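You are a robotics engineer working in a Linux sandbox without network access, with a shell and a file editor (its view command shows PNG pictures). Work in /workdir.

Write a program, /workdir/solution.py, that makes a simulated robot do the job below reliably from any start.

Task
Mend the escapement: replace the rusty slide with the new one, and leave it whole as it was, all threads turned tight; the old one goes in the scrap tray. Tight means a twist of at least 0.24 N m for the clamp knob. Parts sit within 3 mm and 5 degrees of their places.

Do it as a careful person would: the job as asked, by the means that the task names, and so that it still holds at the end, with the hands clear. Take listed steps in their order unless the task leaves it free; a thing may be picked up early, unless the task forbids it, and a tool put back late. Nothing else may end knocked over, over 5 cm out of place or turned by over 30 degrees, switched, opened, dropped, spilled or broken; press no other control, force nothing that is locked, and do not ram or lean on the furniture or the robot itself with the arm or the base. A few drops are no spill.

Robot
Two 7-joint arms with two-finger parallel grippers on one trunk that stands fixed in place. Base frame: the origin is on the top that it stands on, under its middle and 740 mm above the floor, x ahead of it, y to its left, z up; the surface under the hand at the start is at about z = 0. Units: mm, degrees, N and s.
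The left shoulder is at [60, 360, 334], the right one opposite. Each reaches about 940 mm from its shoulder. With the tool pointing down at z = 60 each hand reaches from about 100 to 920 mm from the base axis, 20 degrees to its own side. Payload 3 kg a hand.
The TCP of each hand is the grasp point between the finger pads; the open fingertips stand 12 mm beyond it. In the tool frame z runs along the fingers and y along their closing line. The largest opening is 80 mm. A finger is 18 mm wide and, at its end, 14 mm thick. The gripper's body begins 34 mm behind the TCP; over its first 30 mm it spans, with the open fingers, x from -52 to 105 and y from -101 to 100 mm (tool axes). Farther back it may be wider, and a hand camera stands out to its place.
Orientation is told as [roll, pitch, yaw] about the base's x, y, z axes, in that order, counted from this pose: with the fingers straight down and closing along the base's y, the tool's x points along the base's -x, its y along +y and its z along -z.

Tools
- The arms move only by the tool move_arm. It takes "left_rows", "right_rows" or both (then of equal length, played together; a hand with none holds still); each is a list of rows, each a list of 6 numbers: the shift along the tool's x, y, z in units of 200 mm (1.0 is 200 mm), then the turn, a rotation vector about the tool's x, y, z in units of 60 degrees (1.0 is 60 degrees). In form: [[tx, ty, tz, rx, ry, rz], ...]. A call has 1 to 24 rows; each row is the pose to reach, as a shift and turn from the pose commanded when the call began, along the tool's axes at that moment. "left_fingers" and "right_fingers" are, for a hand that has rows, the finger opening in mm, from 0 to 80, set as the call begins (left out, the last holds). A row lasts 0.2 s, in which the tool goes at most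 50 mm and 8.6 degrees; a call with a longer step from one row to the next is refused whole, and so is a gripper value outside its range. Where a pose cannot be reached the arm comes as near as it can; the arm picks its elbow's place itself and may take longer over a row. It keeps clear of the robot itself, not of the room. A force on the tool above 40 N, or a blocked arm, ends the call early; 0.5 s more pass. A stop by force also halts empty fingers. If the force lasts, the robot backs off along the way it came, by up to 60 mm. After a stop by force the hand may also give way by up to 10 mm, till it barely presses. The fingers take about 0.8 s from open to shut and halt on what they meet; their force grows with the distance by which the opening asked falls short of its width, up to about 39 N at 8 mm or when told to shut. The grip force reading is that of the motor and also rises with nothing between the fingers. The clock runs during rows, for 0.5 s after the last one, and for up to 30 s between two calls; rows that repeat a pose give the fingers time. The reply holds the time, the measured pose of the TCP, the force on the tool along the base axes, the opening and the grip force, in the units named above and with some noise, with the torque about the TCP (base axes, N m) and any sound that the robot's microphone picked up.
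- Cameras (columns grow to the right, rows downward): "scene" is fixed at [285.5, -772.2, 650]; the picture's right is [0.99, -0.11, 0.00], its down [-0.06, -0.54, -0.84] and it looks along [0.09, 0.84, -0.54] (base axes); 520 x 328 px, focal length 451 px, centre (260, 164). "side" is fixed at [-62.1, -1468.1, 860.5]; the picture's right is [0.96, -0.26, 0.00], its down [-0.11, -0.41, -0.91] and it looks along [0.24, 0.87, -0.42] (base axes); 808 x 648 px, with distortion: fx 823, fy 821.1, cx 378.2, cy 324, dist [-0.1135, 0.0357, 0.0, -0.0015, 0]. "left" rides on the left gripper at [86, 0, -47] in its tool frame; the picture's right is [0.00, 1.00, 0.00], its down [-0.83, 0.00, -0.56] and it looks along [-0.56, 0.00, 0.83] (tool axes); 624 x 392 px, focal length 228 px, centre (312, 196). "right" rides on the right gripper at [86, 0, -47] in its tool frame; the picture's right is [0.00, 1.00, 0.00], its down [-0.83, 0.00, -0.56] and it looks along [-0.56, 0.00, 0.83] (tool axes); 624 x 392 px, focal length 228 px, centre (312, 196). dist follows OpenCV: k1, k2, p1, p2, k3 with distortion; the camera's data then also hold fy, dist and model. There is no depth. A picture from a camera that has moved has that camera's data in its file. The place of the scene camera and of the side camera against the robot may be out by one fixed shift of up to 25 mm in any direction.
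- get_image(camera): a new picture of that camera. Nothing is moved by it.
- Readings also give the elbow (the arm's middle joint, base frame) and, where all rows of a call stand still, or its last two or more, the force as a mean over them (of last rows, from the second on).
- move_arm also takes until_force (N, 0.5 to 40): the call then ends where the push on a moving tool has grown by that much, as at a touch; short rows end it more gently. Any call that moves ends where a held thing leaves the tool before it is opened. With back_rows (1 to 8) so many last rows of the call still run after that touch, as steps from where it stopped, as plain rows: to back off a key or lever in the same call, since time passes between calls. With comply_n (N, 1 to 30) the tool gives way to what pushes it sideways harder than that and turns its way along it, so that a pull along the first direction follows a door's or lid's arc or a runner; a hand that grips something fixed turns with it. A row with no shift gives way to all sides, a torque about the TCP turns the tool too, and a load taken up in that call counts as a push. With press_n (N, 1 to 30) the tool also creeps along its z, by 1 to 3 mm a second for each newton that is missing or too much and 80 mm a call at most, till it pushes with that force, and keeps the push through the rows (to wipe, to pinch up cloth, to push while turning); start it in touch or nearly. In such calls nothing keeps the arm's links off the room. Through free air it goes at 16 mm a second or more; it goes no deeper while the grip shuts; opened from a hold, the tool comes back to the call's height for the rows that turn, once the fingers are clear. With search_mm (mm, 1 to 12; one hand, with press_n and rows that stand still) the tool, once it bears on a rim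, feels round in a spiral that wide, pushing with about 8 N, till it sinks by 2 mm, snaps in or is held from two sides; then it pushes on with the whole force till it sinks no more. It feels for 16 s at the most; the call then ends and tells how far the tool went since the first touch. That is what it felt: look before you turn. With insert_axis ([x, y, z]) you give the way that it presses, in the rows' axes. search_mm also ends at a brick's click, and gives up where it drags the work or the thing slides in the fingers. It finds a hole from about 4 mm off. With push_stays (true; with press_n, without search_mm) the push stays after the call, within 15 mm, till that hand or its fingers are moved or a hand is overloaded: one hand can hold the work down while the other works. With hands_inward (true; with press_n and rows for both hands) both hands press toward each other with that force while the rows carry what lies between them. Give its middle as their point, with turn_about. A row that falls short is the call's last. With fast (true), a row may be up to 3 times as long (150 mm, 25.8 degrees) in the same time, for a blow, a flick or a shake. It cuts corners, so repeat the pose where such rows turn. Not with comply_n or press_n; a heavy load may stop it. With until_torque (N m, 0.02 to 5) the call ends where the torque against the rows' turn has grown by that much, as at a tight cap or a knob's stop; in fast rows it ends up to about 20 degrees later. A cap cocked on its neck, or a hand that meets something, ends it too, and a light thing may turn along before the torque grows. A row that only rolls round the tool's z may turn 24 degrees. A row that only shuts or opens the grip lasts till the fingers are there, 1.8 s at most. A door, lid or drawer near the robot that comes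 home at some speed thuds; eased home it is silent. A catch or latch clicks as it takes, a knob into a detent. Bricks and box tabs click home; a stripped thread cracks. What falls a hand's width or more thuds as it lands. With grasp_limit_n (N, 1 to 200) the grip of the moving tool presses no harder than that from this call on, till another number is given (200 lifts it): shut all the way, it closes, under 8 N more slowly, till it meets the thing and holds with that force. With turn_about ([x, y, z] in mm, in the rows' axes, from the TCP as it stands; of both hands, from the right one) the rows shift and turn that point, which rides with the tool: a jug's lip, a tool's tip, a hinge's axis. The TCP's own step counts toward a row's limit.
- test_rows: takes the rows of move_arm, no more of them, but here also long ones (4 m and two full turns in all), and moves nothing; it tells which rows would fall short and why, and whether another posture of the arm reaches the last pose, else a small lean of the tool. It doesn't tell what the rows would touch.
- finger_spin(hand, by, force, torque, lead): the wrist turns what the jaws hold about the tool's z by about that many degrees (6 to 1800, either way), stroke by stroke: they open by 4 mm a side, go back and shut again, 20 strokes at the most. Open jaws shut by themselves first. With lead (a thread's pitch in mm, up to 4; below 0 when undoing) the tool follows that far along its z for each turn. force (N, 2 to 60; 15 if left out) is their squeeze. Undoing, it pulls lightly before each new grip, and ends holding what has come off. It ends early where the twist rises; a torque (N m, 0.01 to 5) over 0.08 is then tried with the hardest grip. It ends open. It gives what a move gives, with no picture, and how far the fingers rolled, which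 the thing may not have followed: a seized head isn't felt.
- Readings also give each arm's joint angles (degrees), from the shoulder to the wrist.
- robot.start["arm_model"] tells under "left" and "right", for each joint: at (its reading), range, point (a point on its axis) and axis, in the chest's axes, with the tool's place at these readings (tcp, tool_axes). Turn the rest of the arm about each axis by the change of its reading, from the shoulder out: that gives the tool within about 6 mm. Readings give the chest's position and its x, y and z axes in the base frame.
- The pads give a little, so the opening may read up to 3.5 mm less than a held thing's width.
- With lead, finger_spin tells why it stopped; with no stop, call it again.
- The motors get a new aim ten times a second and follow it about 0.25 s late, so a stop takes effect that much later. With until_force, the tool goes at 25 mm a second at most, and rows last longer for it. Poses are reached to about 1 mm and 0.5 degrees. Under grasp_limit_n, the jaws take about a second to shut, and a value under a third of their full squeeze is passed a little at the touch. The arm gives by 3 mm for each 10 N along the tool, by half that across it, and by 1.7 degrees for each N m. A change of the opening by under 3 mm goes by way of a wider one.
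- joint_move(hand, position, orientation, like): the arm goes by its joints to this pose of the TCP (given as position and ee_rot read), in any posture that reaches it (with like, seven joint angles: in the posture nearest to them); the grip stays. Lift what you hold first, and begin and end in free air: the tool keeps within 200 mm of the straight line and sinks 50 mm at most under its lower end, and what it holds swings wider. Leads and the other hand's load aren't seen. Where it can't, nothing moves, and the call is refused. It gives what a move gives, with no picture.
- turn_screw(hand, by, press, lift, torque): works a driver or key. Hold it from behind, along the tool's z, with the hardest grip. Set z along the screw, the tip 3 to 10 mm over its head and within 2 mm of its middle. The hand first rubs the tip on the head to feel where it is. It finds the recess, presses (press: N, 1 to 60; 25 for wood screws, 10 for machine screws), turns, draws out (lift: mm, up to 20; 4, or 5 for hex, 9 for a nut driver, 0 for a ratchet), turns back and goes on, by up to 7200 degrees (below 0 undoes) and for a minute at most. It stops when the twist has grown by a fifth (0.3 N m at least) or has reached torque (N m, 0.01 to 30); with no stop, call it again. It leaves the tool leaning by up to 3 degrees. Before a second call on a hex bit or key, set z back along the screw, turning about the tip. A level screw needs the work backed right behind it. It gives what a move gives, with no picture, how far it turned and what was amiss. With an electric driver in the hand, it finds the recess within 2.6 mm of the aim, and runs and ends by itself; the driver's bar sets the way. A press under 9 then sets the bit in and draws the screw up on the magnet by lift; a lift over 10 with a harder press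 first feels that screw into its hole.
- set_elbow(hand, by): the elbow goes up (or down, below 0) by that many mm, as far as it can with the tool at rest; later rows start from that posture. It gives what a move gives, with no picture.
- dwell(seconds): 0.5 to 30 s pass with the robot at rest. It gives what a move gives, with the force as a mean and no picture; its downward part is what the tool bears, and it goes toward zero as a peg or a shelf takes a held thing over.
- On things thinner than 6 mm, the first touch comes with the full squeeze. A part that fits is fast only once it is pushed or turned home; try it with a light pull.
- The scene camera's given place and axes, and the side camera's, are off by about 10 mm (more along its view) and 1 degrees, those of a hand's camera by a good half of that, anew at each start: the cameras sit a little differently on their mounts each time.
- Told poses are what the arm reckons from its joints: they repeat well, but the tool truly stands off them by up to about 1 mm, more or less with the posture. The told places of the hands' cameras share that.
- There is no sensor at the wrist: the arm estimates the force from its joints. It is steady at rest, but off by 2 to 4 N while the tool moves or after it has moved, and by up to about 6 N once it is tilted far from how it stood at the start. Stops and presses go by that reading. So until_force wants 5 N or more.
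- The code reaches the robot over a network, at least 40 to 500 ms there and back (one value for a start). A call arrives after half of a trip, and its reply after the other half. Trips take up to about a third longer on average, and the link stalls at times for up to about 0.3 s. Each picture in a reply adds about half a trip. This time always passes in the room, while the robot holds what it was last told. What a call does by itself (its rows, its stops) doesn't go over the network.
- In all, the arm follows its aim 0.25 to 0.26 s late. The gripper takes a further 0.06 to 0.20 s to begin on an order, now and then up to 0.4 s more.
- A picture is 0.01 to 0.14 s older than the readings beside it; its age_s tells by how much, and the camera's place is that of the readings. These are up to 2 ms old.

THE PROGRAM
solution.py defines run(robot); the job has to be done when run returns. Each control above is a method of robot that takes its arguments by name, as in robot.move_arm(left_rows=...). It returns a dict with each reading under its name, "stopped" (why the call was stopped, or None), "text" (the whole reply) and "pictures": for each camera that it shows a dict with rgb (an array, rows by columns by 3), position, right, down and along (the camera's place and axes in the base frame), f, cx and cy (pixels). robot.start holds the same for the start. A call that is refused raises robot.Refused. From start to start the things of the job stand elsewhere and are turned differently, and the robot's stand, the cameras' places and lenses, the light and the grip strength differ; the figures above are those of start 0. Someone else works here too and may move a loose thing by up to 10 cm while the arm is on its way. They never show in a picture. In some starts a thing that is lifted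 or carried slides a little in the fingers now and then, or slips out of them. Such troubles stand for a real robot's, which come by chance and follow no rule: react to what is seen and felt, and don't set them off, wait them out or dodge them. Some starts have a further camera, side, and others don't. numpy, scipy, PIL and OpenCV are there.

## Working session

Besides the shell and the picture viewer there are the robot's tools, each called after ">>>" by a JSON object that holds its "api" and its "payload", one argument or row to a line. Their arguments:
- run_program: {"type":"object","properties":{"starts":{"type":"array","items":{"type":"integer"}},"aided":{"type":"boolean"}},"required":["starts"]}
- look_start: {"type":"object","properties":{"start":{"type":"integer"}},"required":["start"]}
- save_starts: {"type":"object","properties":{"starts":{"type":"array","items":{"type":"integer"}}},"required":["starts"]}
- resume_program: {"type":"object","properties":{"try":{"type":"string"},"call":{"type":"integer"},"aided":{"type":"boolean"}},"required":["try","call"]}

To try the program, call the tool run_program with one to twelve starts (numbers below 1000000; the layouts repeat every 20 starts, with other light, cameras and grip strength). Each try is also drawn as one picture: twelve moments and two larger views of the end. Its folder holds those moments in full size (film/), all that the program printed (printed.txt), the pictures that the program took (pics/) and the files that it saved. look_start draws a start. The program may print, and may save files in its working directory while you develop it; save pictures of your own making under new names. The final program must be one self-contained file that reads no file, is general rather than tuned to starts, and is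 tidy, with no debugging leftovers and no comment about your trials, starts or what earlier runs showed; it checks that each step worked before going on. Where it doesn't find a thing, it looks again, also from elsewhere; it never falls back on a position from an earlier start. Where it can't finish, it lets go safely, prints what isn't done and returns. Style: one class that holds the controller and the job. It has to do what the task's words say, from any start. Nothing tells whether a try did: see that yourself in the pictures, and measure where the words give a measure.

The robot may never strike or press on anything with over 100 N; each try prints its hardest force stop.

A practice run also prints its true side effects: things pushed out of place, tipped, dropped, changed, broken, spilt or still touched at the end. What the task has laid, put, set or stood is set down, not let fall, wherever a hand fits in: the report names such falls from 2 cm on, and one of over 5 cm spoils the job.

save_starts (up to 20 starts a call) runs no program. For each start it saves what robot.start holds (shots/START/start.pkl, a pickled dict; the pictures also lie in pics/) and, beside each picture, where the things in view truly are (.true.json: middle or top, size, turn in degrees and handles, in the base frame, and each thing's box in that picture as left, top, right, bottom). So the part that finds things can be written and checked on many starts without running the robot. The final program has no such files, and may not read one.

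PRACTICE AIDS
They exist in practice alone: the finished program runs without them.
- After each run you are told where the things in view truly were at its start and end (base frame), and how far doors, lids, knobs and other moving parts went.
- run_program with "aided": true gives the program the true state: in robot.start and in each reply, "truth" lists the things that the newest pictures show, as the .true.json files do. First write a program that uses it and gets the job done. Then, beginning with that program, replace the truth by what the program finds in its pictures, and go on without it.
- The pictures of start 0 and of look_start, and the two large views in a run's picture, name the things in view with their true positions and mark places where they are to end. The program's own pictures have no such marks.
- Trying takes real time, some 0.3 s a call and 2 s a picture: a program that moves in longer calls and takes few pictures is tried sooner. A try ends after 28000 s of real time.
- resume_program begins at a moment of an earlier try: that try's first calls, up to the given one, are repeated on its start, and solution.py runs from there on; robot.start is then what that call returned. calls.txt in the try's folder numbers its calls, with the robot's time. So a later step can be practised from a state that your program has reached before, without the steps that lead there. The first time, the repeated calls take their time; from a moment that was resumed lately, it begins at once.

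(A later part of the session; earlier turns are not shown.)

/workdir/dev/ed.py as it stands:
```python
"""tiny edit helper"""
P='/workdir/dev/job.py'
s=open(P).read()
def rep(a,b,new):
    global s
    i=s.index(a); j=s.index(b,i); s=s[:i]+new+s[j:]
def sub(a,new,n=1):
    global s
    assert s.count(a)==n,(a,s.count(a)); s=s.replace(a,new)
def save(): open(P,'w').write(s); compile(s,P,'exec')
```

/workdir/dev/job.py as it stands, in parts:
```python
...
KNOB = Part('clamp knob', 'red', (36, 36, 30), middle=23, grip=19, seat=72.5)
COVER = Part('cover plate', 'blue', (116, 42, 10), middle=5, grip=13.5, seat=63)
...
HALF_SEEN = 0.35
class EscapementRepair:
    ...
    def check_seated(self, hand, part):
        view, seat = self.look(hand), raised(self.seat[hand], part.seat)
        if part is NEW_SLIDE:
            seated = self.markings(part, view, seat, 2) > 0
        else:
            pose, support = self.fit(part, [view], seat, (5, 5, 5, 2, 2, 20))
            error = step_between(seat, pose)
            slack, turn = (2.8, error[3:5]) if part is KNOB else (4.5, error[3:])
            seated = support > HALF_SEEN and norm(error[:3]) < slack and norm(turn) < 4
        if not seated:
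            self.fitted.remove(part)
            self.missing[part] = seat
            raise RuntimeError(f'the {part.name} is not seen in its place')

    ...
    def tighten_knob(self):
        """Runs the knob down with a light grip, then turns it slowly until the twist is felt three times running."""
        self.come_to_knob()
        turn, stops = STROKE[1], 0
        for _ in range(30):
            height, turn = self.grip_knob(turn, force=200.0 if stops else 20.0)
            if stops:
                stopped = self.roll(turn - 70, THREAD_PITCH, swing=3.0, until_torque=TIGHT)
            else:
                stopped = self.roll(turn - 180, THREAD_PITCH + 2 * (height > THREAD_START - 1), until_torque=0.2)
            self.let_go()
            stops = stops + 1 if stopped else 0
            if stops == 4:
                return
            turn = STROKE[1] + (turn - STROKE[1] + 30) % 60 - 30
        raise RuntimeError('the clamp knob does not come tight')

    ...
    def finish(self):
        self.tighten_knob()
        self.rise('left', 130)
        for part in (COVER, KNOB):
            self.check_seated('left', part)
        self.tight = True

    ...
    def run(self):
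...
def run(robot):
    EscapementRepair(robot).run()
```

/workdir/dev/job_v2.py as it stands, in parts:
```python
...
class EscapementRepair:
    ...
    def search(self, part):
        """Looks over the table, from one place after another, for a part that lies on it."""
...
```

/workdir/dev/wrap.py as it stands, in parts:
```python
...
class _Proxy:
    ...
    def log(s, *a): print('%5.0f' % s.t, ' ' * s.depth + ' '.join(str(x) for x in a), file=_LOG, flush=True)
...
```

```bash
cd /workdir; W=250 dev/L 042 135 334 400 t | grep -v ' test \|best_in' | sed 's/ j \[[^]]*\]//' | cut -c1-200 | head -24;  W=200 dev/S 042 135 350 520; grep -h '< see_knob' runs/04[12]_start*/log.txt | awk '{gsub(/[\[\],]/," "); print $4}' | sort -n | awk '$1<73.6' | awk '{a[int($1*5)/5]++} END{for(k in a) print k, a[k]}' | sort -n | tr '\n' ';'
```

```text
 334 #193 L 8 {f: 80.0} [212.8,-220.9,146.9] [0,19.9,0.0] F [-0.6,0.3,-0.9] Tz 0.12 op 79.6 0.0 
 334 truth [('new s',[182,-165,10.0],152,0),('cover',[390,-330,5.0],-91,0),('clamp',[420,-210,15.0],121,0),('rusty',[261,210,14.0],-30,0)]
 334 < close_views [view188,view191,view194]
 334 > spot new slide [view188,view191,view194] [50,50,50,50,50..] {'grain': 0.7}
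 334 fit new slide [view188,view191,view194] <184.8 -166.8 10.1|0.0 0.0 149.0> -> [<182.1 -166.9 1.0|7.2 1.6 151.5>,0.69] 0.1s
 334 fit new slide [view188,view191,view194] <179.6 -175.3 20.1|90.0 0.0 149.0> -> [<177.8 -174.4 15.1|88.9 -1.4 -28.5 v>,0.70] 0.1s
 334 fit new slide [view188,view191,view194] <193.3 -171.9 20.1|-149.0 90.0 0.0> -> [<195.4 -171.2 28.4|76.9 82.2 -131.2>,0.31] 0.1s
 334 fit new slide [view188,view191,view194] <181.1 -172.8 13.0|45.0 0.0 149.0> -> [<177.8 -174.4 15.1|88.9 -1.4 -28.5 v>,0.70] 0.1s
 334 fit new slide [view188,view191,view194] <188.4 -160.7 13.0|-45.0 0.0 149.0> -> [<186.6 -158.4 8.2|-66.4 1.8 151.5>,0.65] 0.1s
 334 fit new slide [view188,view191,view194] <189.7 -169.7 11.9|0.0 35.0 149.0> -> [<182.1 -166.9 1.0|7.1 1.7 151.5>,0.69] 0.1s
 334 fit new slide [view188,view191,view194] <179.9 -163.8 11.9|0.0 -35.0 149.0> -> [<182.1 -166.9 1.0|7.2 1.6 151.5>,0.69] 0.1s
 334 fit new slide [view188,view191,view194] <250.3 -110.9 15.4|0.0 0.0 0.0> -> [<226.3 -95.8 14.1|21.7 -2.4 -6.4>,0.18] 0.1s
 334 fit new slide [view188,view191,view194] <250.3 -100.9 25.4|90.0 0.0 0.0> -> [<265.0 -81.3 -16.4|69.1 38.0 -173.2 v>,0.14] 0.2s
 334 fit new slide [view188,view191,view194] <240.3 -110.9 25.4|-0.0 90.0 0.0> -> [<246.2 -76.6 32.4|-86.0 23.1 -95.5>,0.16] 0.2s
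 334 fit new slide [view188,view191,view194] <250.3 -103.8 18.4|45.0 0.0 0.0> -> [<244.2 -96.1 -11.6|88.0 34.6 176.1 v>,0.15] 0.3s
 334 fit new slide [view188,view191,view194] <250.3 -117.9 18.4|-45.0 0.0 0.0> -> [<251.8 -126.6 22.0|-44.5 -3.6 4.6>,0.13] 0.1s
 334 fit new slide [view188,view191,view194] <244.5 -110.9 17.2|0.0 35.0 0.0> -> [<234.6 -93.2 56.8|85.3 58.9 -12.0>,0.18] 0.2s
 334 fit new slide [view188,view191,view194] <256.0 -110.9 17.2|0.0 -35.0 0.0> -> [<273.0 -110.9 28.8|-55.9 -58.5 -1.8>,0.11] 0.2s
 334 < spot <182.1 -166.9 1.0|7.2 1.6 151.5>
 334 fit new slide [view188,view191,view194] <182.4 -165.7 1.0|0.0 0.0 151.4> -> [<182.6 -165.1 0.8|0.0 0.0 152.0>,0.56] 0.1s
 334 < LOCATED new slide <182.6 -165.1 0.0|0.0 0.0 152.0> TRUE [[182,-165,10.0],152,0]
 334 > fit_in new slide 
 334 > pick_up new slide 
 334 > choose_grip new slide 
 350 !! raised in look_again ('the new slide is not where it was')
 442 < LOCATED new slide <147.8 -105.1 0.0|0.0 0.0 150.6> TRUE [[148,-105,10.0],150,0]
 442 < choose_grip {merit=37.50 hand=left goal=<147.8 -105.1 17.0|0.0 0.0 130.6 v> hold=<0.0 -0.0 -17.0|0.0 0.0 -0.0> width=24
 466 > insert 42 
 473 < hold True <1.4 0.4 -16.6|-0.0 -0.3 -0.5>
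 490 < choose_grip {merit=44.64 hand=right goal=<389.6 -339.9 13.5|0.0 0.0 89.3 v> hold=<0.0 0.0 -13.5|0.0 0.0 180.0> width=42
 495 !! raised in look_again ('the cover plate has moved')
 497 < choose_grip {merit=42.50 hand=right goal=<390.8 -328.4 13.5|0.0 0.0 69.3 v> hold=<-0.0 0.0 -13.5|0.0 0.0 180.0> width=42
 512 > insert 63 
 516 < hold True <-3.3 -0.2 -12.6|0.0 0.4 179.7>
71.8 1;72 4;72.2 11;72.4 25;72.6 32;72.8 39;73 33;73.2 27;73.4 13;
```

```bash
cd /workdir/dev; python3 - <<'EOF'
from ed import *
sub('''            slack, turn = (2.8, error[3:5]) if part is KNOB else (4.5, error[3:])
            seated = support > HALF_SEEN and norm(error[:3]) < slack and norm(turn) < 4
''','''            seated = support > HALF_SEEN and norm(error[:3]) < 4.5 and norm(error[3:]) < 4
''')
sub('''            if stops == 4:
                return
''','''            if stops >= 4 and height < KNOB.seat + 2:
                return
''')
sub('''        for part in (COVER, KNOB):
            self.check_seated('left', part)
''','''        self.check_seated('left', COVER)
''')
save()
EOF
cd ..; grep -n ' truth ' runs/037_start130/log.txt | grep -o "^[0-9]*: *[0-9]*\|('cover[^)]*)" | paste - - | awk '{print $2,$NF}' | uniq -f1 | head; tail -3 runs/037_start130/log.txt | cut -c1-200; grep ' truth ' runs/037_start130/log.txt | tail -1 | cut -c1-300; awk '$1>=505 && $1<=530' runs/037_start130/log.txt | grep 'fit cover' | cut -c1-120;  awk '$1>=256 && $1<=280' runs/037_start130/log.txt | grep 'fit cover' | cut -c1-120; cat dev/V.py
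```

```text
8 0)
297 180)
948 176)
960 180)
 1185   fit clamp knob [view560] <239.9 29.8 72.5|0.0 0.0 -91.4> -> [<239.7 30.5 73.0|-0.2 -0.3 -61.8>,1.03] 0.1s
 1185 > withdraw 
 1190  #561 L 11  [239.4, 30.0, 300.4] [-0.1, -0.1, -61.1] F [0.0, -1.0, 0.8] Tz -0.03 op 50.2 0.1 j [37, -31, 24, 152, 14, 58, -11]  
 1185      truth [('new s', [240.0, 30.0, 52.0], -90.0, 0), ('cover', [241.0, 30.0, 68.0], -90.0, 180), ('clamp', [240.0, 30.0, 87.0], 0.0, 0), ('scrap', [210.0, 310.0, 15.0], -90.0, 0)]
  517    fit cover plate [view239] <442.2 -5.0 0.0|0.0 0.0 -99.1> -> [<442.6 -4.0 0.0|0.0 0.0 -99.1>,0.99] 0.0s
  522    fit cover plate [view241] <442.6 -4.0 0.0|0.0 0.0 -99.1> -> [<442.6 -4.9 0.0|0.0 0.0 -99.1>,0.94] 0.0s
  277  fit cover plate [view135] <239.4 29.9 63.0|0.0 0.0 -90.2> -> [<239.3 29.2 63.0|0.0 0.0 -90.1>,0.76] 0.0s
# V.py out cols scale run_start n... : montage of logged views
import sys,pickle,cv2,numpy as np
cols,sc=int(sys.argv[1]),float(sys.argv[2]); ims=[]
for a in sys.argv[3:]:
    if '_' in a: d=a; continue
    im=cv2.imdecode(pickle.load(open(f'/workdir/runs/{d}/v{int(a):03d}.pkl','rb'))['png'],1)
    im=cv2.resize(im,None,fx=sc,fy=sc,interpolation=cv2.INTER_CUBIC); cv2.putText(im,d+' '+a,(3,14),0,.5,(0,255,255),1); ims.append(im)
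while len(ims)%cols: ims.append(ims[0]*0)
cv2.imwrite('/workdir/v/a.png',np.vstack([np.hstack(ims[i:i+cols]) for i in range(0,len(ims),cols)]))
```

```bash
cd /workdir; ls runs/037_start130/v14*.pkl | tr '\n' ' '; awk '$1>=288 && $1<=324' runs/037_start130/log.txt | grep -o 'close_views \[.*' ; grep -h 'fit cover plate \[view' runs/042_start140/log.txt | tail -5 | cut -c1-60; cd dev; python3 - <<'EOF'
import re,subprocess
n=[re.search(r'view(\d+)',l).group(1) for l in open('/workdir/runs/042_start140/log.txt') if 'fit cover plate [view' in l]
print(n)
subprocess.run(['python3','V.py','2','1.4','037_start130','239','241','042_start140',n[-10],n[-9]])
EOF
```

```text
runs/037_start130/v143.pkl runs/037_start130/v145.pkl runs/037_start130/v147.pkl close_views [view151,view154,view157]
  321    fit cover plate [view189] <509.5 -148.1 0.0|0.0 0.0
  325    fit cover plate [view191] <509.9 -148.1 0.0|0.0 0.0
  337    fit cover plate [view197] <241.3 -20.8 106.8|-0.2 0
  346   fit cover plate [view203] <240.9 -20.7 63.0|0.0 0.0 
  527   fit cover plate [view325] <240.0 -19.0 63.0|0.0 0.0 
['6', '6', '6', '6', '6', '6', '11', '23', '138', '143', '143', '143', '143', '143', '143', '148', '189', '191', '197', '203', '325']
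```

```bash
cd /workdir/dev; python3 V.py 2 1.4 037_start130 239 241 042_start140 189 191
```

```text
(no output)
```

View /workdir/v/a.png

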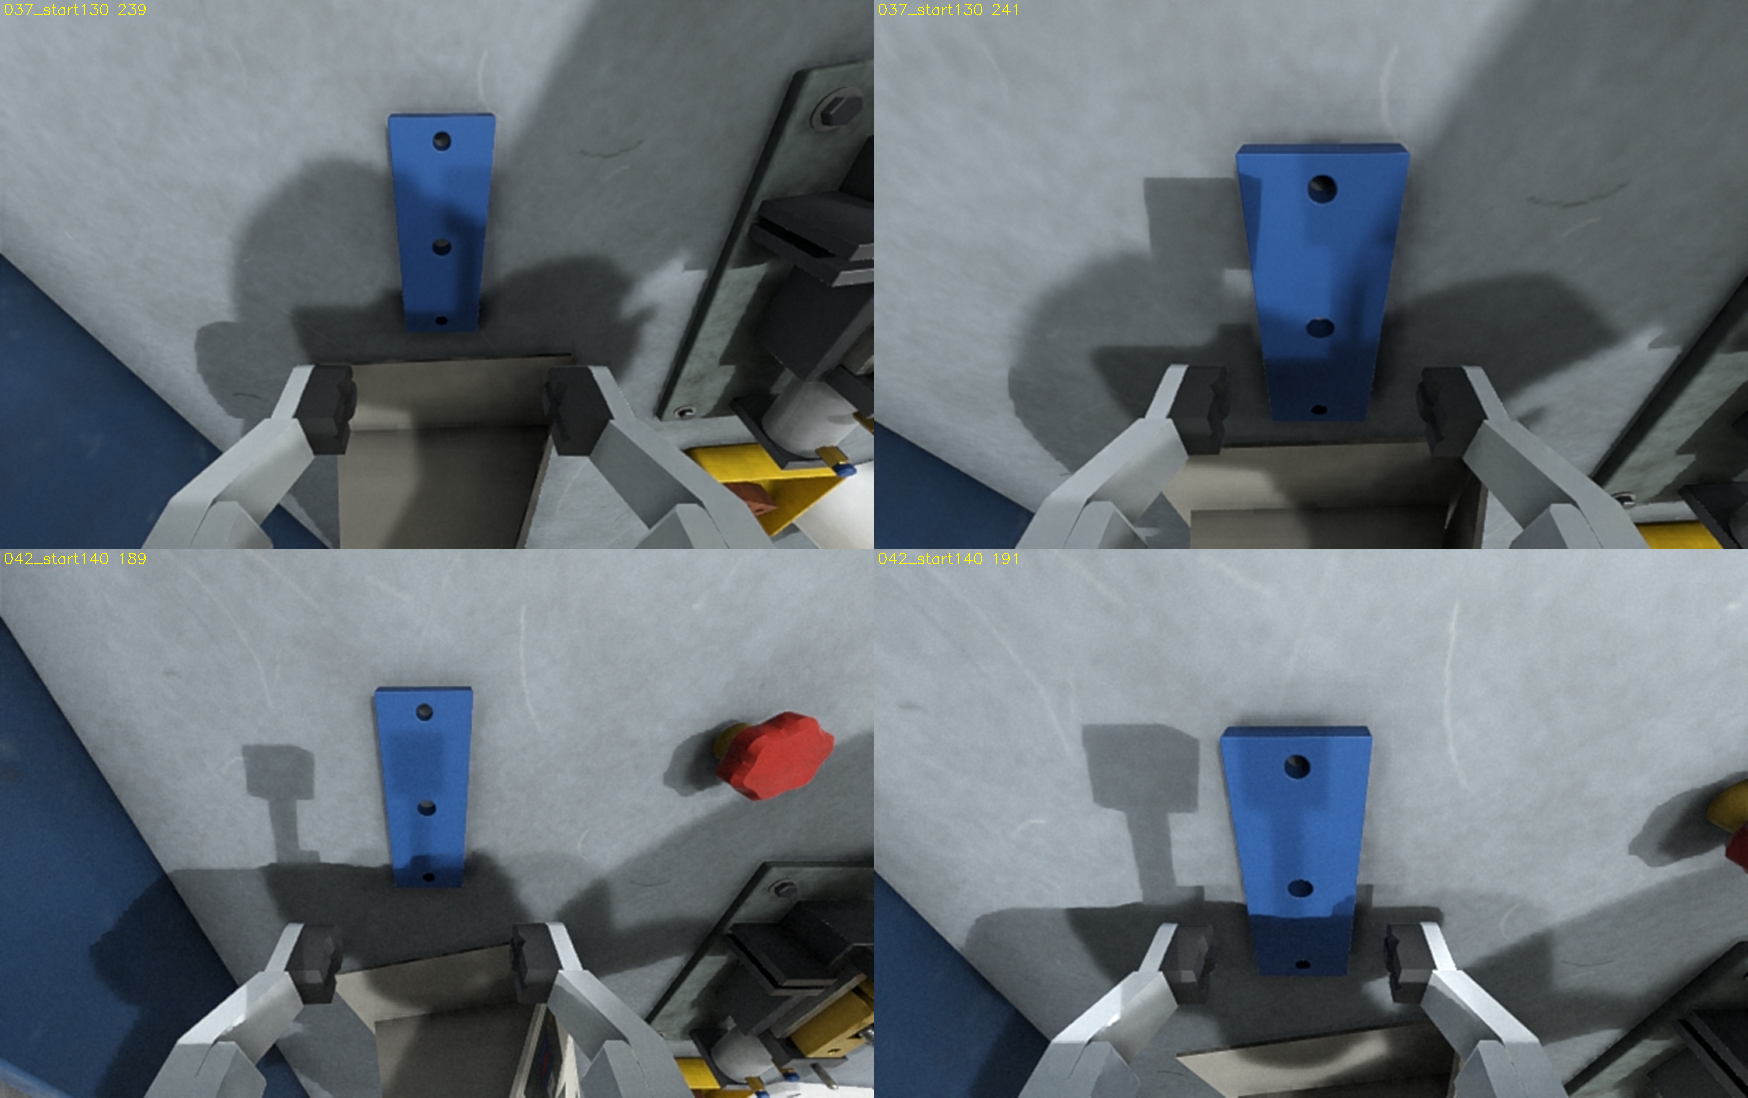

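```bash
cd /workdir; for d in runs/0{2,3,4}*_start*; do f=$d/log.txt; [ -f $f ] || continue; grep -q 'RIG DROP' $f && continue; n=$(grep -c 'LOCATED cover' $f); [ $n -gt 0 ] && { echo -n "$d: "; grep -e 'LOCATED cover' $f | sed 's/.*TRUE//' | tr -d ' ' | tr '\n' ' ' | cut -c1-200; echo -n " | end "; grep -o "('cover[^)]*)" $f | tail -1; }; done; ls -d runs/0{2,3,4}*_start* | wc -l
```

```text
runs/026_start12: [[436.0,-38.0,5.0],-89.0,0] 
 | end ('cover', [436.0, -38.0, 5.0], -89.0, 0)
runs/027_start45: [[408.0,-318.0,5.0],-88.0,0] 
 | end ('cover', [341.0, -119.0, 68.0], -90.0, 0)
runs/027_start47: [[363.0,-215.0,12.0],-82.0,20] [[348.0,-227.0,13.0],-93.0,8] 
 | end ('cover', [290.0, -120.0, 68.0], -90.0, 0)
runs/027_start48: [[474.0,-159.0,5.0],-90.0,0] 
 | end ('cover', [340.0, -119.0, 68.0], -90.0, 0)
runs/035_start103: [[340.0,-20.0,68.0],-90.0,0] 
 | end ('cover', [341.0, -21.0, 68.0], -90.0, 0)
runs/035_start106: [[449.0,-271.0,5.0],-45.0,0] 
 | end ('cover', [290.0, -71.0, 68.0], -90.0, 0)
runs/035_start107: [[390.0,-389.0,5.0],-89.0,0] 
 | end ('cover', [290.0, -120.0, 68.0], -90.0, 0)
runs/037_start130: [[443.0,-5.0,5.0],-99.0,180] [[345.0,8.0,5.0],-96.0,180] [[345.0,8.0,5.0],-96.0,180] [[447.0,-41.0,5.0],-95.0,180] [[441.0,-42.0,5.0],-75.0,180] [[445.0,-43.0,5.0],-76.0,180] [[414.0,-58.0,5.0],-79.0,
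 | end ('cover', [241.0, 30.0, 68.0], -90.0, 180)
95
```

```bash
cd /workdir; python3 dev/unused.py; dev/mk 0.3 2
```

```text
[] 1318
```

>>> {"api": "run_program", "payload": {
  "starts": [144,145,146,147,148,149,151,152,153,154],
  "aided": true
}}

```text
start 144: the program ran to its end; ended at 650 s after 393 calls; force stops 0; side effects: none; picture: runs/043_start144/film.png
truly, at the start (base frame, mm): new slide middle [264.0, -176.0, 10.0], turned 158.0 degrees; cover plate middle [240.0, -20.0, 68.0], turned -90.0 degrees; clamp knob middle [240.0, -20.0, 87.0], turned -90.0 degrees; scrap tray top [210.0, 260.0, 4.0], turned -90.0 degrees; leaflet middle [453.0, 176.0, 133.0], turned -98.0 degrees
truly, at the end (base frame, mm): new slide middle [240.0, -19.0, 52.0], turned -90.0 degrees; cover plate middle [240.0, -20.0, 68.0], turned -90.0 degrees; clamp knob middle [240.0, -20.0, 87.0], turned 0.0 degrees; rusty slide middle [213.0, 264.0, 14.0], turned -89.0 degrees; scrap tray top [209.0, 265.0, 4.0], turned -89.0 degrees; leaflet middle [453.0, 176.0, 133.0], turned -98.0 degrees; scrap tray middle [209.0, 265.0, 15.0], turned -89.0 degrees
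196 the left hand did not arrive (test rig drop)
280 the right hand did not arrive (test rig drop)
324 the rusty slide was hemmed in
The escapement is mended.
t 649.5 calls 393

start 145: the program ran to its end; ended at 727 s after 389 calls; force stops 0; side effects: none; picture: runs/043_start145/film.png
truly, at the start (base frame, mm): new slide middle [299.0, -251.0, 10.0], turned -170.0 degrees; cover plate middle [340.0, -120.0, 68.0], turned -90.0 degrees; clamp knob middle [340.0, -120.0, 87.0], turned -90.0 degrees; scrap tray top [310.0, 160.0, 4.0], turned -90.0 degrees; leaflet middle [575.0, 287.0, 133.0], turned -84.0 degrees; scrap tray middle [310.0, 160.0, 15.0], turned -90.0 degrees
truly, at the end (base frame, mm): new slide middle [340.0, -119.0, 52.0], turned -90.0 degrees; cover plate middle [340.0, -120.0, 68.0], turned -90.0 degrees; clamp knob middle [340.0, -120.0, 87.0], turned -1.0 degrees; rusty slide middle [312.0, 161.0, 14.0], turned -150.0 degrees; scrap tray top [310.0, 160.0, 4.0], turned -90.0 degrees; scrap tray middle [310.0, 160.0, 15.0], turned -90.0 degrees
267 the right hand did not arrive (test rig drop)
331 the left hand did not arrive (test rig drop)
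The escapement is mended.
t 727.0 calls 389

start 146: the program ran to its end; ended at 657 s after 376 calls; force stops 0; side effects: none; picture: runs/043_start146/film.png
truly, at the start (base frame, mm): new slide middle [456.0, -118.0, 10.0], turned -114.0 degrees; cover plate middle [290.0, -70.0, 68.0], turned -90.0 degrees; clamp knob middle [290.0, -70.0, 87.0], turned -90.0 degrees; scrap tray top [260.0, 210.0, 4.0], turned -90.0 degrees; leaflet middle [536.0, 185.0, 133.0], turned -84.0 degrees
truly, at the end (base frame, mm): new slide middle [290.0, -70.0, 52.0], turned -90.0 degrees; cover plate middle [290.0, -69.0, 68.0], turned -90.0 degrees; clamp knob middle [290.0, -70.0, 87.0], turned -121.0 degrees; rusty slide middle [260.0, 210.0, 14.0], turned -29.0 degrees; scrap tray middle [260.0, 210.0, 15.0], turned -90.0 degrees; leaflet middle [536.0, 185.0, 133.0], turned -84.0 degrees
213 the left hand did not arrive (test rig drop)
361 the right hand did not arrive (test rig drop)
The escapement is mended.
t 656.9 calls 376

start 147: the program ran to its end; ended at 606 s after 383 calls; force stops 0; side effects: none; picture: runs/043_start147/film.png
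truly, at the start (base frame, mm): new slide middle [266.0, -273.0, 10.0], turned -148.0 degrees; cover plate middle [290.0, -120.0, 68.0], turned -90.0 degrees; clamp knob middle [290.0, -120.0, 87.0], turned -90.0 degrees; scrap tray top [260.0, 160.0, 4.0], turned -90.0 degrees; leaflet middle [561.0, 135.0, 133.0], turned -102.0 degrees; scrap tray middle [260.0, 160.0, 15.0], turned -90.0 degrees
truly, at the end (base frame, mm): new slide middle [290.0, -120.0, 52.0], turned -90.0 degrees; cover plate middle [290.0, -120.0, 68.0], turned -91.0 degrees; clamp knob middle [290.0, -120.0, 87.0], turned 2.0 degrees; rusty slide middle [260.0, 159.0, 14.0], turned -150.0 degrees; scrap tray top [260.0, 160.0, 4.0], turned -90.0 degrees; scrap tray middle [260.0, 160.0, 15.0], turned -90.0 degrees; leaflet middle [561.0, 135.0, 133.0], turned -102.0 degrees
221 the right hand did not arrive (test rig drop)
263 the right hand did not arrive (test rig drop)
The escapement is mended.
t 606.4 calls 383

start 148: the program ran to its end; ended at 643 s after 393 calls; force stops 0; side effects: none; picture: runs/043_start148/film.png
truly, at the start (base frame, mm): new slide middle [433.0, -275.0, 10.0], turned 39.0 degrees; cover plate middle [340.0, -120.0, 68.0], turned -90.0 degrees; clamp knob middle [340.0, -120.0, 87.0], turned -90.0 degrees; scrap tray top [310.0, 160.0, 4.0], turned -90.0 degrees; leaflet middle [591.0, 162.0, 133.0], turned -94.0 degrees; scrap tray middle [310.0, 160.0, 15.0], turned -90.0 degrees
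truly, at the end (base frame, mm): new slide middle [340.0, -119.0, 52.0], turned -90.0 degrees; cover plate middle [340.0, -120.0, 68.0], turned -90.0 degrees; clamp knob middle [340.0, -120.0, 87.0], turned 2.0 degrees; rusty slide middle [312.0, 159.0, 14.0], turned -150.0 degrees; scrap tray top [310.0, 160.0, 4.0], turned -90.0 degrees; scrap tray middle [310.0, 160.0, 15.0], turned -90.0 degrees; leaflet middle [591.0, 162.0, 133.0], turned -94.0 degrees
327 the right hand did not arrive (test rig drop)
375 the right hand did not arrive (test rig drop)
449 the clamp knob has moved
The escapement is mended.
t 643.2 calls 393

start 149: the program ran to its end; ended at 594 s after 381 calls; force stops 0; side effects: none; picture: runs/043_start149/film.png
truly, at the start (base frame, mm): new slide middle [478.0, 17.0, 10.0], turned 80.0 degrees; cover plate middle [290.0, 30.0, 68.0], turned -90.0 degrees; clamp knob middle [290.0, 30.0, 87.0], turned -90.0 degrees; scrap tray top [260.0, 310.0, 4.0], turned -90.0 degrees; leaflet middle [546.0, 322.0, 133.0], turned -73.0 degrees; scrap tray middle [260.0, 310.0, 15.0], turned -90.0 degrees
truly, at the end (base frame, mm): new slide middle [290.0, 31.0, 52.0], turned -90.0 degrees; cover plate middle [290.0, 30.0, 68.0], turned -90.0 degrees; clamp knob middle [290.0, 30.0, 87.0], turned 62.0 degrees; rusty slide middle [259.0, 310.0, 14.0], turned -30.0 degrees; scrap tray top [260.0, 310.0, 4.0], turned -90.0 degrees; scrap tray middle [260.0, 310.0, 15.0], turned -90.0 degrees; leaflet middle [546.0, 322.0, 133.0], turned -73.0 degrees
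185 the left hand did not arrive (test rig drop)
275 the right hand did not arrive (test rig drop)
The escapement is mended.
t 594.0 calls 381

start 151: the program ran to its end; ended at 758 s after 468 calls; force stops 0; side effects: none; picture: runs/043_start151/film.png
truly, at the start (base frame, mm): new slide middle [478.0, -127.0, 10.0], turned 116.0 degrees; cover plate middle [340.0, -120.0, 68.0], turned -90.0 degrees; clamp knob middle [340.0, -120.0, 87.0], turned -90.0 degrees; scrap tray top [310.0, 160.0, 4.0], turned -90.0 degrees; leaflet middle [597.0, 230.0, 133.0], turned -80.0 degrees
truly, at the end (base frame, mm): new slide middle [340.0, -121.0, 52.0], turned -90.0 degrees; cover plate middle [340.0, -119.0, 68.0], turned -90.0 degrees; clamp knob middle [340.0, -120.0, 87.0], turned -119.0 degrees; scrap tray top [310.0, 160.0, 4.0], turned -90.0 degrees; scrap tray middle [310.0, 160.0, 15.0], turned -90.0 degrees
275 the right hand did not arrive (test rig drop)
337 the right hand did not arrive (out of reach)
395 the right hand did not arrive (test rig drop)
512 the new slide has moved
The escapement is mended.
t 757.5 calls 468

start 152: the program ran to its end; ended at 540 s after 361 calls; force stops 0; side effects: none; picture: runs/043_start152/film.png
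truly, at the start (base frame, mm): new slide middle [188.0, -239.0, 10.0], turned 158.0 degrees; cover plate middle [240.0, 30.0, 68.0], turned -90.0 degrees; clamp knob middle [240.0, 30.0, 87.0], turned -90.0 degrees; scrap tray top [210.0, 310.0, 4.0], turned -90.0 degrees; leaflet middle [483.0, 292.0, 133.0], turned -81.0 degrees; scrap tray middle [210.0, 310.0, 15.0], turned -90.0 degrees
truly, at the end (base frame, mm): new slide middle [240.0, 30.0, 52.0], turned -90.0 degrees; cover plate middle [240.0, 30.0, 68.0], turned -90.0 degrees; clamp knob middle [240.0, 30.0, 87.0], turned 3.0 degrees; rusty slide middle [210.0, 300.0, 14.0], turned -29.0 degrees; scrap tray top [210.0, 310.0, 4.0], turned -90.0 degrees; scrap tray middle [210.0, 310.0, 15.0], turned -90.0 degrees; leaflet middle [483.0, 292.0, 133.0], turned -81.0 degrees
The escapement is mended.
t 540.5 calls 361

start 153: the program ran to its end; ended at 673 s after 402 calls; force stops 0; side effects: none; picture: runs/043_start153/film.png
truly, at the start (base frame, mm): new slide middle [184.0, -173.0, 10.0], turned 70.0 degrees; cover plate middle [340.0, -20.0, 68.0], turned -90.0 degrees; clamp knob middle [340.0, -20.0, 87.0], turned -90.0 degrees; scrap tray top [310.0, 260.0, 4.0], turned -90.0 degrees; leaflet middle [536.0, 328.0, 133.0], turned -73.0 degrees
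truly, at the end (base frame, mm): new slide middle [340.0, -21.0, 52.0], turned -90.0 degrees; cover plate middle [340.0, -20.0, 68.0], turned -90.0 degrees; clamp knob middle [340.0, -20.0, 87.0], turned 61.0 degrees; rusty slide middle [311.0, 259.0, 14.0], turned -29.0 degrees; scrap tray top [310.0, 260.0, 4.0], turned -90.0 degrees; scrap tray middle [310.0, 260.0, 15.0], turned -90.0 degrees; leaflet middle [536.0, 328.0, 133.0], turned -73.0 degrees
198 the left hand did not arrive (test rig drop)
321 the left hand did not arrive (test rig drop)
The escapement is mended.
t 673.4 calls 402

start 154: the program ran to its end; ended at 579 s after 338 calls; force stops 0; side effects: none; picture: runs/043_start154/film.png
truly, at the start (base frame, mm): new slide middle [226.0, -318.0, 10.0], turned -179.0 degrees; cover plate middle [240.0, -120.0, 68.0], turned -90.0 degrees; clamp knob middle [240.0, -120.0, 87.0], turned -90.0 degrees; rusty slide middle [240.0, -120.0, 52.0], turned -90.0 degrees; scrap tray top [210.0, 160.0, 4.0], turned -90.0 degrees; leaflet middle [509.0, 152.0, 133.0], turned -104.0 degrees; scrap tray middle [210.0, 160.0, 15.0], turned -90.0 degrees
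truly, at the end (base frame, mm): cover plate middle [241.0, -120.0, 67.0], turned -90.0 degrees; clamp knob middle [240.0, -120.0, 87.0], turned 54.0 degrees; rusty slide middle [209.0, 160.0, 14.0], turned -30.0 degrees; scrap tray top [210.0, 160.0, 4.0], turned -90.0 degrees; scrap tray middle [210.0, 160.0, 15.0], turned -90.0 degrees; leaflet middle [509.0, 152.0, 133.0], turned -104.0 degrees
205 the left hand did not arrive (test rig drop)
The escapement is mended.
t 579.2 calls 338
```

```bash
cd /workdir; grep -o "('rusty[^)]*)" runs/043_start151/log.txt | tail -1; grep -o "('new s[^)]*)" runs/043_start154/log.txt | tail -1;  grep -o "('rusty[^)]*)" runs/041_start126/log.txt | tail -1; grep -o "('new s[^)]*)" runs/041_start127/log.txt | tail -1; W=180 dev/S 043 144 270 420; W=180 dev/S 043 151 270 500; grep -c . runs/043_start144/log.txt; grep -h 'search_mm' runs/04[23]_start*/log.txt | wc -l
```

```text
('rusty', [309.0, 160.0, 14.0], -30.0, 0)
('new s', [240.0, -120.0, 52.0], -90.0, 0)
('rusty', [261.0, 210.0, 14.0], -150.0, 0)
('new s', [290.0, -121.0, 52.0], -90.0, 0)
 273 RIG DROP rusty slide 12 21
 280 !! raised in travel ('the right hand did not arrive (test rig drop)')
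 306 < LOCATED rusty slide <224.5 143.5 0.0|0.0 0.0 1.2> TRUE [[225,144,10.0],2,0]
 324 !! raised in pick_up ('the rusty slide was hemmed in')
 344 < LOCATED rusty slide <209.0 149.3 5.4|0.0 0.0 1.7> TRUE [[211,149,10.0],2,0]
 344 < choose_grip {merit=16.38 hand=right goal=<208.9 151.7 22.0|0.0 20.0 91.7 v> hold=<3.4 0.0 -16.4|20.0 0.0 -90.0> width=76
 368 < carry_over <218.1 258.9 4.0|0.0 0.0 -0.2>
 368 < hold True <6.4 0.7 -21.5|18.8 -0.1 -89.9>
 388 < choose_grip {merit=33.84 hand=left goal=<265.7 -176.9 17.0|0.0 0.0 137.1 v> hold=<0.0 0.0 -17.0|0.0 0.0 0.0> width=24
 407 > insert 42 
 412 < hold True <0.8 0.0 -16.5|-0.0 -0.3 -0.3>
 271 > insert 42 
 271 RIG DROP new slide 5 24
 275 !! raised in travel ('the right hand did not arrive (test rig drop)')
 300 < LOCATED new slide <436.2 -160.8 21.5|0.0 0.0 -37.9 v> TRUE [[437,-161,10.0],141,180]
 300 < choose_grip {merit=-506.73 hand=right goal=<438.0 -162.3 21.1|10.0 -20.0 142.1 v> hold=<2.4 -0.0 -0.4|0.0 -20.0 180.0 v> width=24
 325 < carry_over <600.0 -150.0 0.0|0.0 0.0 -179.3>
 325 < hold True <2.5 -0.1 -2.6|0.8 -22.2 179.9 v>
 337 !! raised in travel ('the right hand did not arrive (out of reach)')
 370 < LOCATED new slide <629.4 -148.7 20.7|-0.0 0.0 1.9 v> TRUE [[630,-149,10.0],-179,180]
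 370 < choose_grip {merit=-402.47 hand=right goal=<629.5 -151.7 21.3|-0.0 -26.0 91.9 v> hold=<2.5 -0.0 -1.8|-26.0 0.0 -90.0 v> width=76
 387 RIG DROP new slide 16 23
 395 !! raised in travel ('the right hand did not arrive (test rig drop)')
 424 < LOCATED new slide <526.5 -89.3 20.6|0.0 0.0 101.6 v> TRUE [[527,-89,10.0],-79,180]
 424 < choose_grip {merit=-418.60 hand=right goal=<523.5 -89.9 21.3|0.0 -26.0 11.6 v> hold=<2.5 -0.0 -1.9|26.0 0.0 90.0 v> width=76
 450 < carry_over <600.0 -120.0 0.0|0.0 0.0 -134.3>
 450 < hold True <1.2 0.0 -1.6|26.1 0.3 89.8 v>
 487 < LOCATED new slide <579.3 -140.1 0.0|0.0 0.0 140.2> TRUE [[582,-138,10.0],140,0]
 500 < choose_grip {merit=46.63 hand=left goal=<579.3 -140.1 17.0|0.0 0.0 140.2 v> hold=<-0.0 0.0 -17.0|0.0 0.0 0.0> width=24
985
12
```

```bash
cd /workdir; cp dev/job.py solution.py; cp dev/job.py dev/job_v7.py; grep -n -i 'truth\|pickle\|open(\|debug\|trial\|TODO\|print(' solution.py; python3 -c "import ast;ast.parse(open('solution.py').read())"
```

```text
1302:            print(trouble)
1313:        print('Not done: ' + ', '.join(left) + '.' if left else 'The escapement is mended.')
```

>>> {"api": "run_program", "payload": {
  "starts": [200,201,202,203,204,205,206,207,208,209]
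}}

```text
start 200: the program ran to its end; ended at 736 s after 348 calls; force stops 0; side effects: none; picture: runs/044_start200/film.png
truly, at the start (base frame, mm): new slide middle [241.0, -173.0, 10.0], turned 3.0 degrees; cover plate middle [240.0, -20.0, 68.0], turned -90.0 degrees; clamp knob middle [240.0, -20.0, 87.0], turned -90.0 degrees; scrap tray top [210.0, 260.0, 4.0], turned -90.0 degrees; leaflet middle [447.0, 195.0, 133.0], turned -74.0 degrees
truly, at the end (base frame, mm): new slide middle [240.0, -20.0, 52.0], turned -90.0 degrees; cover plate middle [240.0, -20.0, 68.0], turned -90.0 degrees; clamp knob middle [240.0, -20.0, 87.0], turned 0.0 degrees; leaflet middle [447.0, 195.0, 133.0], turned -74.0 degrees; scrap tray middle [210.0, 260.0, 15.0], turned -90.0 degrees
The escapement is mended.

start 201: the program ran to its end; ended at 510 s after 320 calls; force stops 0; side effects: none; picture: runs/044_start201/film.png
truly, at the start (base frame, mm): new slide middle [280.0, -323.0, 10.0], turned 171.0 degrees; cover plate middle [290.0, -120.0, 68.0], turned -90.0 degrees; clamp knob middle [290.0, -120.0, 87.0], turned -90.0 degrees; scrap tray top [260.0, 160.0, 4.0], turned -90.0 degrees; leaflet middle [542.0, 139.0, 133.0], turned -100.0 degrees
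truly, at the end (base frame, mm): new slide middle [290.0, -121.0, 52.0], turned -90.0 degrees; cover plate middle [290.0, -120.0, 68.0], turned -90.0 degrees; clamp knob middle [290.0, -120.0, 87.0], turned -3.0 degrees; rusty slide middle [261.0, 160.0, 14.0], turned -150.0 degrees; scrap tray top [260.0, 160.0, 4.0], turned -90.0 degrees; scrap tray middle [260.0, 160.0, 15.0], turned -90.0 degrees; leaflet middle [542.0, 139.0, 133.0], turned -100.0 degrees
The escapement is mended.

start 202: the program ran to its end; ended at 499 s after 317 calls; force stops 0; side effects: none; picture: runs/044_start202/film.png
truly, at the start (base frame, mm): new slide middle [475.0, -187.0, 10.0], turned 31.0 degrees; cover plate middle [340.0, -70.0, 68.0], turned -90.0 degrees; clamp knob middle [340.0, -70.0, 87.0], turned -90.0 degrees; scrap tray top [310.0, 210.0, 4.0], turned -90.0 degrees; leaflet middle [528.0, 249.0, 133.0], turned -90.0 degrees; scrap tray middle [310.0, 210.0, 15.0], turned -90.0 degrees
truly, at the end (base frame, mm): new slide middle [340.0, -71.0, 52.0], turned -90.0 degrees; cover plate middle [340.0, -70.0, 68.0], turned -90.0 degrees; clamp knob middle [340.0, -70.0, 87.0], turned 4.0 degrees; rusty slide middle [310.0, 211.0, 14.0], turned -151.0 degrees; scrap tray top [310.0, 210.0, 4.0], turned -90.0 degrees; scrap tray middle [310.0, 210.0, 15.0], turned -90.0 degrees; leaflet middle [528.0, 249.0, 133.0], turned -90.0 degrees
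The escapement is mended.

start 203: the program ran to its end; ended at 570 s after 322 calls; force stops 0; side effects: none; picture: runs/044_start203/film.png
truly, at the start (base frame, mm): new slide middle [229.0, -144.0, 10.0], turned -158.0 degrees; cover plate middle [340.0, -20.0, 68.0], turned -90.0 degrees; clamp knob middle [340.0, -20.0, 87.0], turned -90.0 degrees; scrap tray top [310.0, 260.0, 4.0], turned -90.0 degrees; leaflet middle [563.0, 333.0, 133.0], turned -87.0 degrees; scrap tray middle [310.0, 260.0, 15.0], turned -90.0 degrees
truly, at the end (base frame, mm): new slide middle [340.0, -20.0, 52.0], turned -90.0 degrees; cover plate middle [341.0, -19.0, 68.0], turned -90.0 degrees; clamp knob middle [340.0, -20.0, 87.0], turned -2.0 degrees; rusty slide middle [310.0, 260.0, 14.0], turned -151.0 degrees; scrap tray top [310.0, 260.0, 4.0], turned -90.0 degrees; scrap tray middle [310.0, 260.0, 15.0], turned -90.0 degrees
The escapement is mended.

start 204: the program ran to its end; ended at 581 s after 333 calls; force stops 0; side effects: none; picture: runs/044_start204/film.png
truly, at the start (base frame, mm): new slide middle [264.0, -176.0, 10.0], turned 158.0 degrees; cover plate middle [240.0, -20.0, 68.0], turned -90.0 degrees; clamp knob middle [240.0, -20.0, 87.0], turned -90.0 degrees; rusty slide middle [240.0, -20.0, 52.0], turned -90.0 degrees; scrap tray top [210.0, 260.0, 4.0], turned -90.0 degrees; leaflet middle [453.0, 176.0, 133.0], turned -98.0 degrees
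truly, at the end (base frame, mm): new slide middle [240.0, -20.0, 52.0], turned -90.0 degrees; cover plate middle [240.0, -19.0, 68.0], turned -90.0 degrees; clamp knob middle [240.0, -20.0, 87.0], turned -62.0 degrees; rusty slide middle [209.0, 261.0, 14.0], turned -30.0 degrees; scrap tray top [210.0, 260.0, 4.0], turned -90.0 degrees; leaflet middle [453.0, 176.0, 133.0], turned -98.0 degrees; scrap tray middle [210.0, 260.0, 15.0], turned -90.0 degrees
the new slide has moved
The escapement is mended.

start 205: the program ran to its end; ended at 604 s after 335 calls; force stops 0; side effects: none; picture: runs/044_start205/film.png
truly, at the start (base frame, mm): new slide middle [299.0, -251.0, 10.0], turned -170.0 degrees; cover plate middle [340.0, -120.0, 68.0], turned -90.0 degrees; clamp knob middle [340.0, -120.0, 87.0], turned -90.0 degrees; scrap tray top [310.0, 160.0, 4.0], turned -90.0 degrees; leaflet middle [575.0, 288.0, 133.0], turned -84.0 degrees; scrap tray middle [310.0, 160.0, 15.0], turned -90.0 degrees
truly, at the end (base frame, mm): new slide middle [340.0, -120.0, 52.0], turned -90.0 degrees; cover plate middle [340.0, -120.0, 68.0], turned -90.0 degrees; clamp knob middle [340.0, -120.0, 87.0], turned 1.0 degrees; rusty slide middle [310.0, 160.0, 14.0], turned -150.0 degrees; scrap tray top [310.0, 160.0, 4.0], turned -90.0 degrees; scrap tray middle [310.0, 160.0, 15.0], turned -90.0 degrees
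The escapement is mended.

start 206: the program ran to its end; ended at 490 s after 320 calls; force stops 1, the hardest at 40 N; side effects: none; picture: runs/044_start206/film.png
truly, at the start (base frame, mm): new slide middle [456.0, -118.0, 10.0], turned -114.0 degrees; cover plate middle [290.0, -70.0, 68.0], turned -90.0 degrees; clamp knob middle [290.0, -70.0, 87.0], turned -90.0 degrees; scrap tray top [260.0, 210.0, 4.0], turned -90.0 degrees; leaflet middle [536.0, 185.0, 133.0], turned -84.0 degrees; scrap tray middle [260.0, 210.0, 15.0], turned -90.0 degrees
truly, at the end (base frame, mm): new slide middle [290.0, -70.0, 52.0], turned -90.0 degrees; cover plate middle [290.0, -70.0, 67.0], turned -90.0 degrees; clamp knob middle [290.0, -70.0, 87.0], turned -2.0 degrees; rusty slide middle [261.0, 210.0, 14.0], turned -150.0 degrees; scrap tray top [260.0, 210.0, 4.0], turned -90.0 degrees; scrap tray middle [260.0, 210.0, 15.0], turned -90.0 degrees; leaflet middle [536.0, 185.0, 133.0], turned -84.0 degrees
The escapement is mended.

start 207: the program ran to its end; ended at 555 s after 333 calls; force stops 0; side effects: none; picture: runs/044_start207/film.png
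truly, at the start (base frame, mm): new slide middle [266.0, -273.0, 10.0], turned -148.0 degrees; cover plate middle [290.0, -120.0, 68.0], turned -90.0 degrees; clamp knob middle [290.0, -120.0, 87.0], turned -90.0 degrees; rusty slide middle [290.0, -120.0, 52.0], turned -90.0 degrees; scrap tray top [260.0, 160.0, 4.0], turned -90.0 degrees; leaflet middle [561.0, 135.0, 133.0], turned -102.0 degrees; scrap tray middle [260.0, 160.0, 15.0], turned -90.0 degrees
truly, at the end (base frame, mm): cover plate middle [290.0, -120.0, 68.0], turned -90.0 degrees; clamp knob middle [290.0, -120.0, 87.0], turned 5.0 degrees; rusty slide middle [260.0, 159.0, 14.0], turned -151.0 degrees; scrap tray top [260.0, 160.0, 4.0], turned -90.0 degrees; scrap tray middle [260.0, 160.0, 15.0], turned -90.0 degrees; leaflet middle [561.0, 135.0, 133.0], turned -102.0 degrees
The escapement is mended.

start 208: the program ran to its end; ended at 501 s after 320 calls; force stops 0; side effects: none; picture: runs/044_start208/film.png
truly, at the start (base frame, mm): new slide middle [433.0, -275.0, 10.0], turned 39.0 degrees; cover plate middle [340.0, -120.0, 68.0], turned -90.0 degrees; clamp knob middle [340.0, -120.0, 87.0], turned -90.0 degrees; scrap tray top [310.0, 160.0, 4.0], turned -90.0 degrees; leaflet middle [591.0, 163.0, 133.0], turned -94.0 degrees; scrap tray middle [310.0, 160.0, 15.0], turned -90.0 degrees
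truly, at the end (base frame, mm): new slide middle [340.0, -119.0, 52.0], turned -90.0 degrees; cover plate middle [341.0, -120.0, 68.0], turned -90.0 degrees; clamp knob middle [340.0, -120.0, 87.0], turned 0.0 degrees; rusty slide middle [310.0, 161.0, 14.0], turned -150.0 degrees; scrap tray top [310.0, 160.0, 4.0], turned -90.0 degrees; scrap tray middle [310.0, 160.0, 15.0], turned -90.0 degrees; leaflet middle [591.0, 163.0, 133.0], turned -94.0 degrees
The escapement is mended.

start 209: the program ran to its end; ended at 570 s after 316 calls; force stops 0; side effects: none; picture: runs/044_start209/film.png
truly, at the start (base frame, mm): new slide middle [478.0, 17.0, 10.0], turned 80.0 degrees; cover plate middle [290.0, 30.0, 68.0], turned -90.0 degrees; clamp knob middle [290.0, 30.0, 87.0], turned -90.0 degrees; scrap tray top [260.0, 310.0, 4.0], turned -90.0 degrees; leaflet middle [546.0, 322.0, 133.0], turned -73.0 degrees; scrap tray middle [260.0, 310.0, 15.0], turned -90.0 degrees
truly, at the end (base frame, mm): new slide middle [290.0, 31.0, 52.0], turned -90.0 degrees; cover plate middle [290.0, 29.0, 68.0], turned -90.0 degrees; clamp knob middle [290.0, 30.0, 87.0], turned -176.0 degrees; rusty slide middle [260.0, 309.0, 14.0], turned -150.0 degrees; scrap tray top [260.0, 310.0, 4.0], turned -90.0 degrees; scrap tray middle [260.0, 310.0, 15.0], turned -90.0 degrees; leaflet middle [546.0, 322.0, 133.0], turned -73.0 degrees
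The escapement is mended.
```

```bash
cd /workdir; cat > dev/last.py <<'EOF'
# last.py run_start... : the last hand-camera picture of each try
import sys,glob,cv2,numpy as np
ims=[]
for d in sys.argv[1:]:
    f=sorted(p for p in glob.glob(f'/workdir/runs/{d}/pics/*') if p.endswith(('.png','.jpg')))[-1]
    im=cv2.imread(f); cv2.putText(im,d+' '+f.split('/')[-1],(3,14),0,.5,(0,255,255),1); ims.append(im)
if len(ims)%2: ims.append(ims[0]*0)
cv2.imwrite('/workdir/v/a.png',np.vstack([np.hstack(ims[i:i+2]) for i in range(0,len(ims),2)]))
EOF
ls runs/044_start200/ runs/044_start200/film; ls runs/044_start200/pics | tail -4; ls runs/044_start207/pics | tr '\n' ' ' | cut -c1-1500
```

```text
runs/044_start200/:
calls.txt
film
film.png
pics
printed.txt
solution.py

runs/044_start200/film:
00_0s.png
01_26s.png
02_72s.png
03_100s.png
04_130s.png
05_182s.png
06_228s.png
07_319s.png
08_396s.png
09_493s.png
10_678s.png
11_736s.png
390_left.json
390_left.png
396_left.json
396_left.png
000_left.json 000_left.png 000_right.json 000_right.png 000_scene.json 000_scene.png 000_side.json 000_side.png 005_right.json 005_right.png 007_right.json 007_right.png 010_right.json 010_right.png 013_right.json 013_right.png 015_right.json 015_right.png 019_right.json 019_right.png 022_right.json 022_right.png 029_left.json 029_left.png 032_left.json 032_left.png 036_left.json 036_left.png 039_left.json 039_left.png 041_left.json 041_left.png 045_left.json 045_left.png 053_left.json 053_left.png 060_left.json 060_left.png 068_left.json 068_left.png 075_left.json 075_left.png 083_left.json 083_left.png 090_left.json 090_left.png 097_left.json 097_left.png 106_left.json 106_left.png 115_left.json 115_left.png 125_left.json 125_left.png 134_left.json 134_left.png 143_left.json 143_left.png 152_left.json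 152_left.png 158_left.json 158_left.png 167_right.json 167_right.png 173_right.json 173_right.png 178_right.json 178_right.png 188_right.json 188_right.png 189_right.json 189_right.png 194_right.json 194_right.png 201_left.json 201_left.png 203_left.json 203_left.png 210_left.json 210_left.png 217_left.json 217_left.png 222_right.json 222_right.png 225_right.json 225_right.png 231_right.json 231_right.png 238_right.json 238_right.png 244_left.json 244_left.png 247_left.json 247_left.png 253_left.json 253_left.png 261_left.json 261_left.png 264_left.json 264_left.png 270_left.json 270_left.png 277_left.json 277_left.png 283_left.json 283_left.png 289_left.json 289_left.png 296_
```

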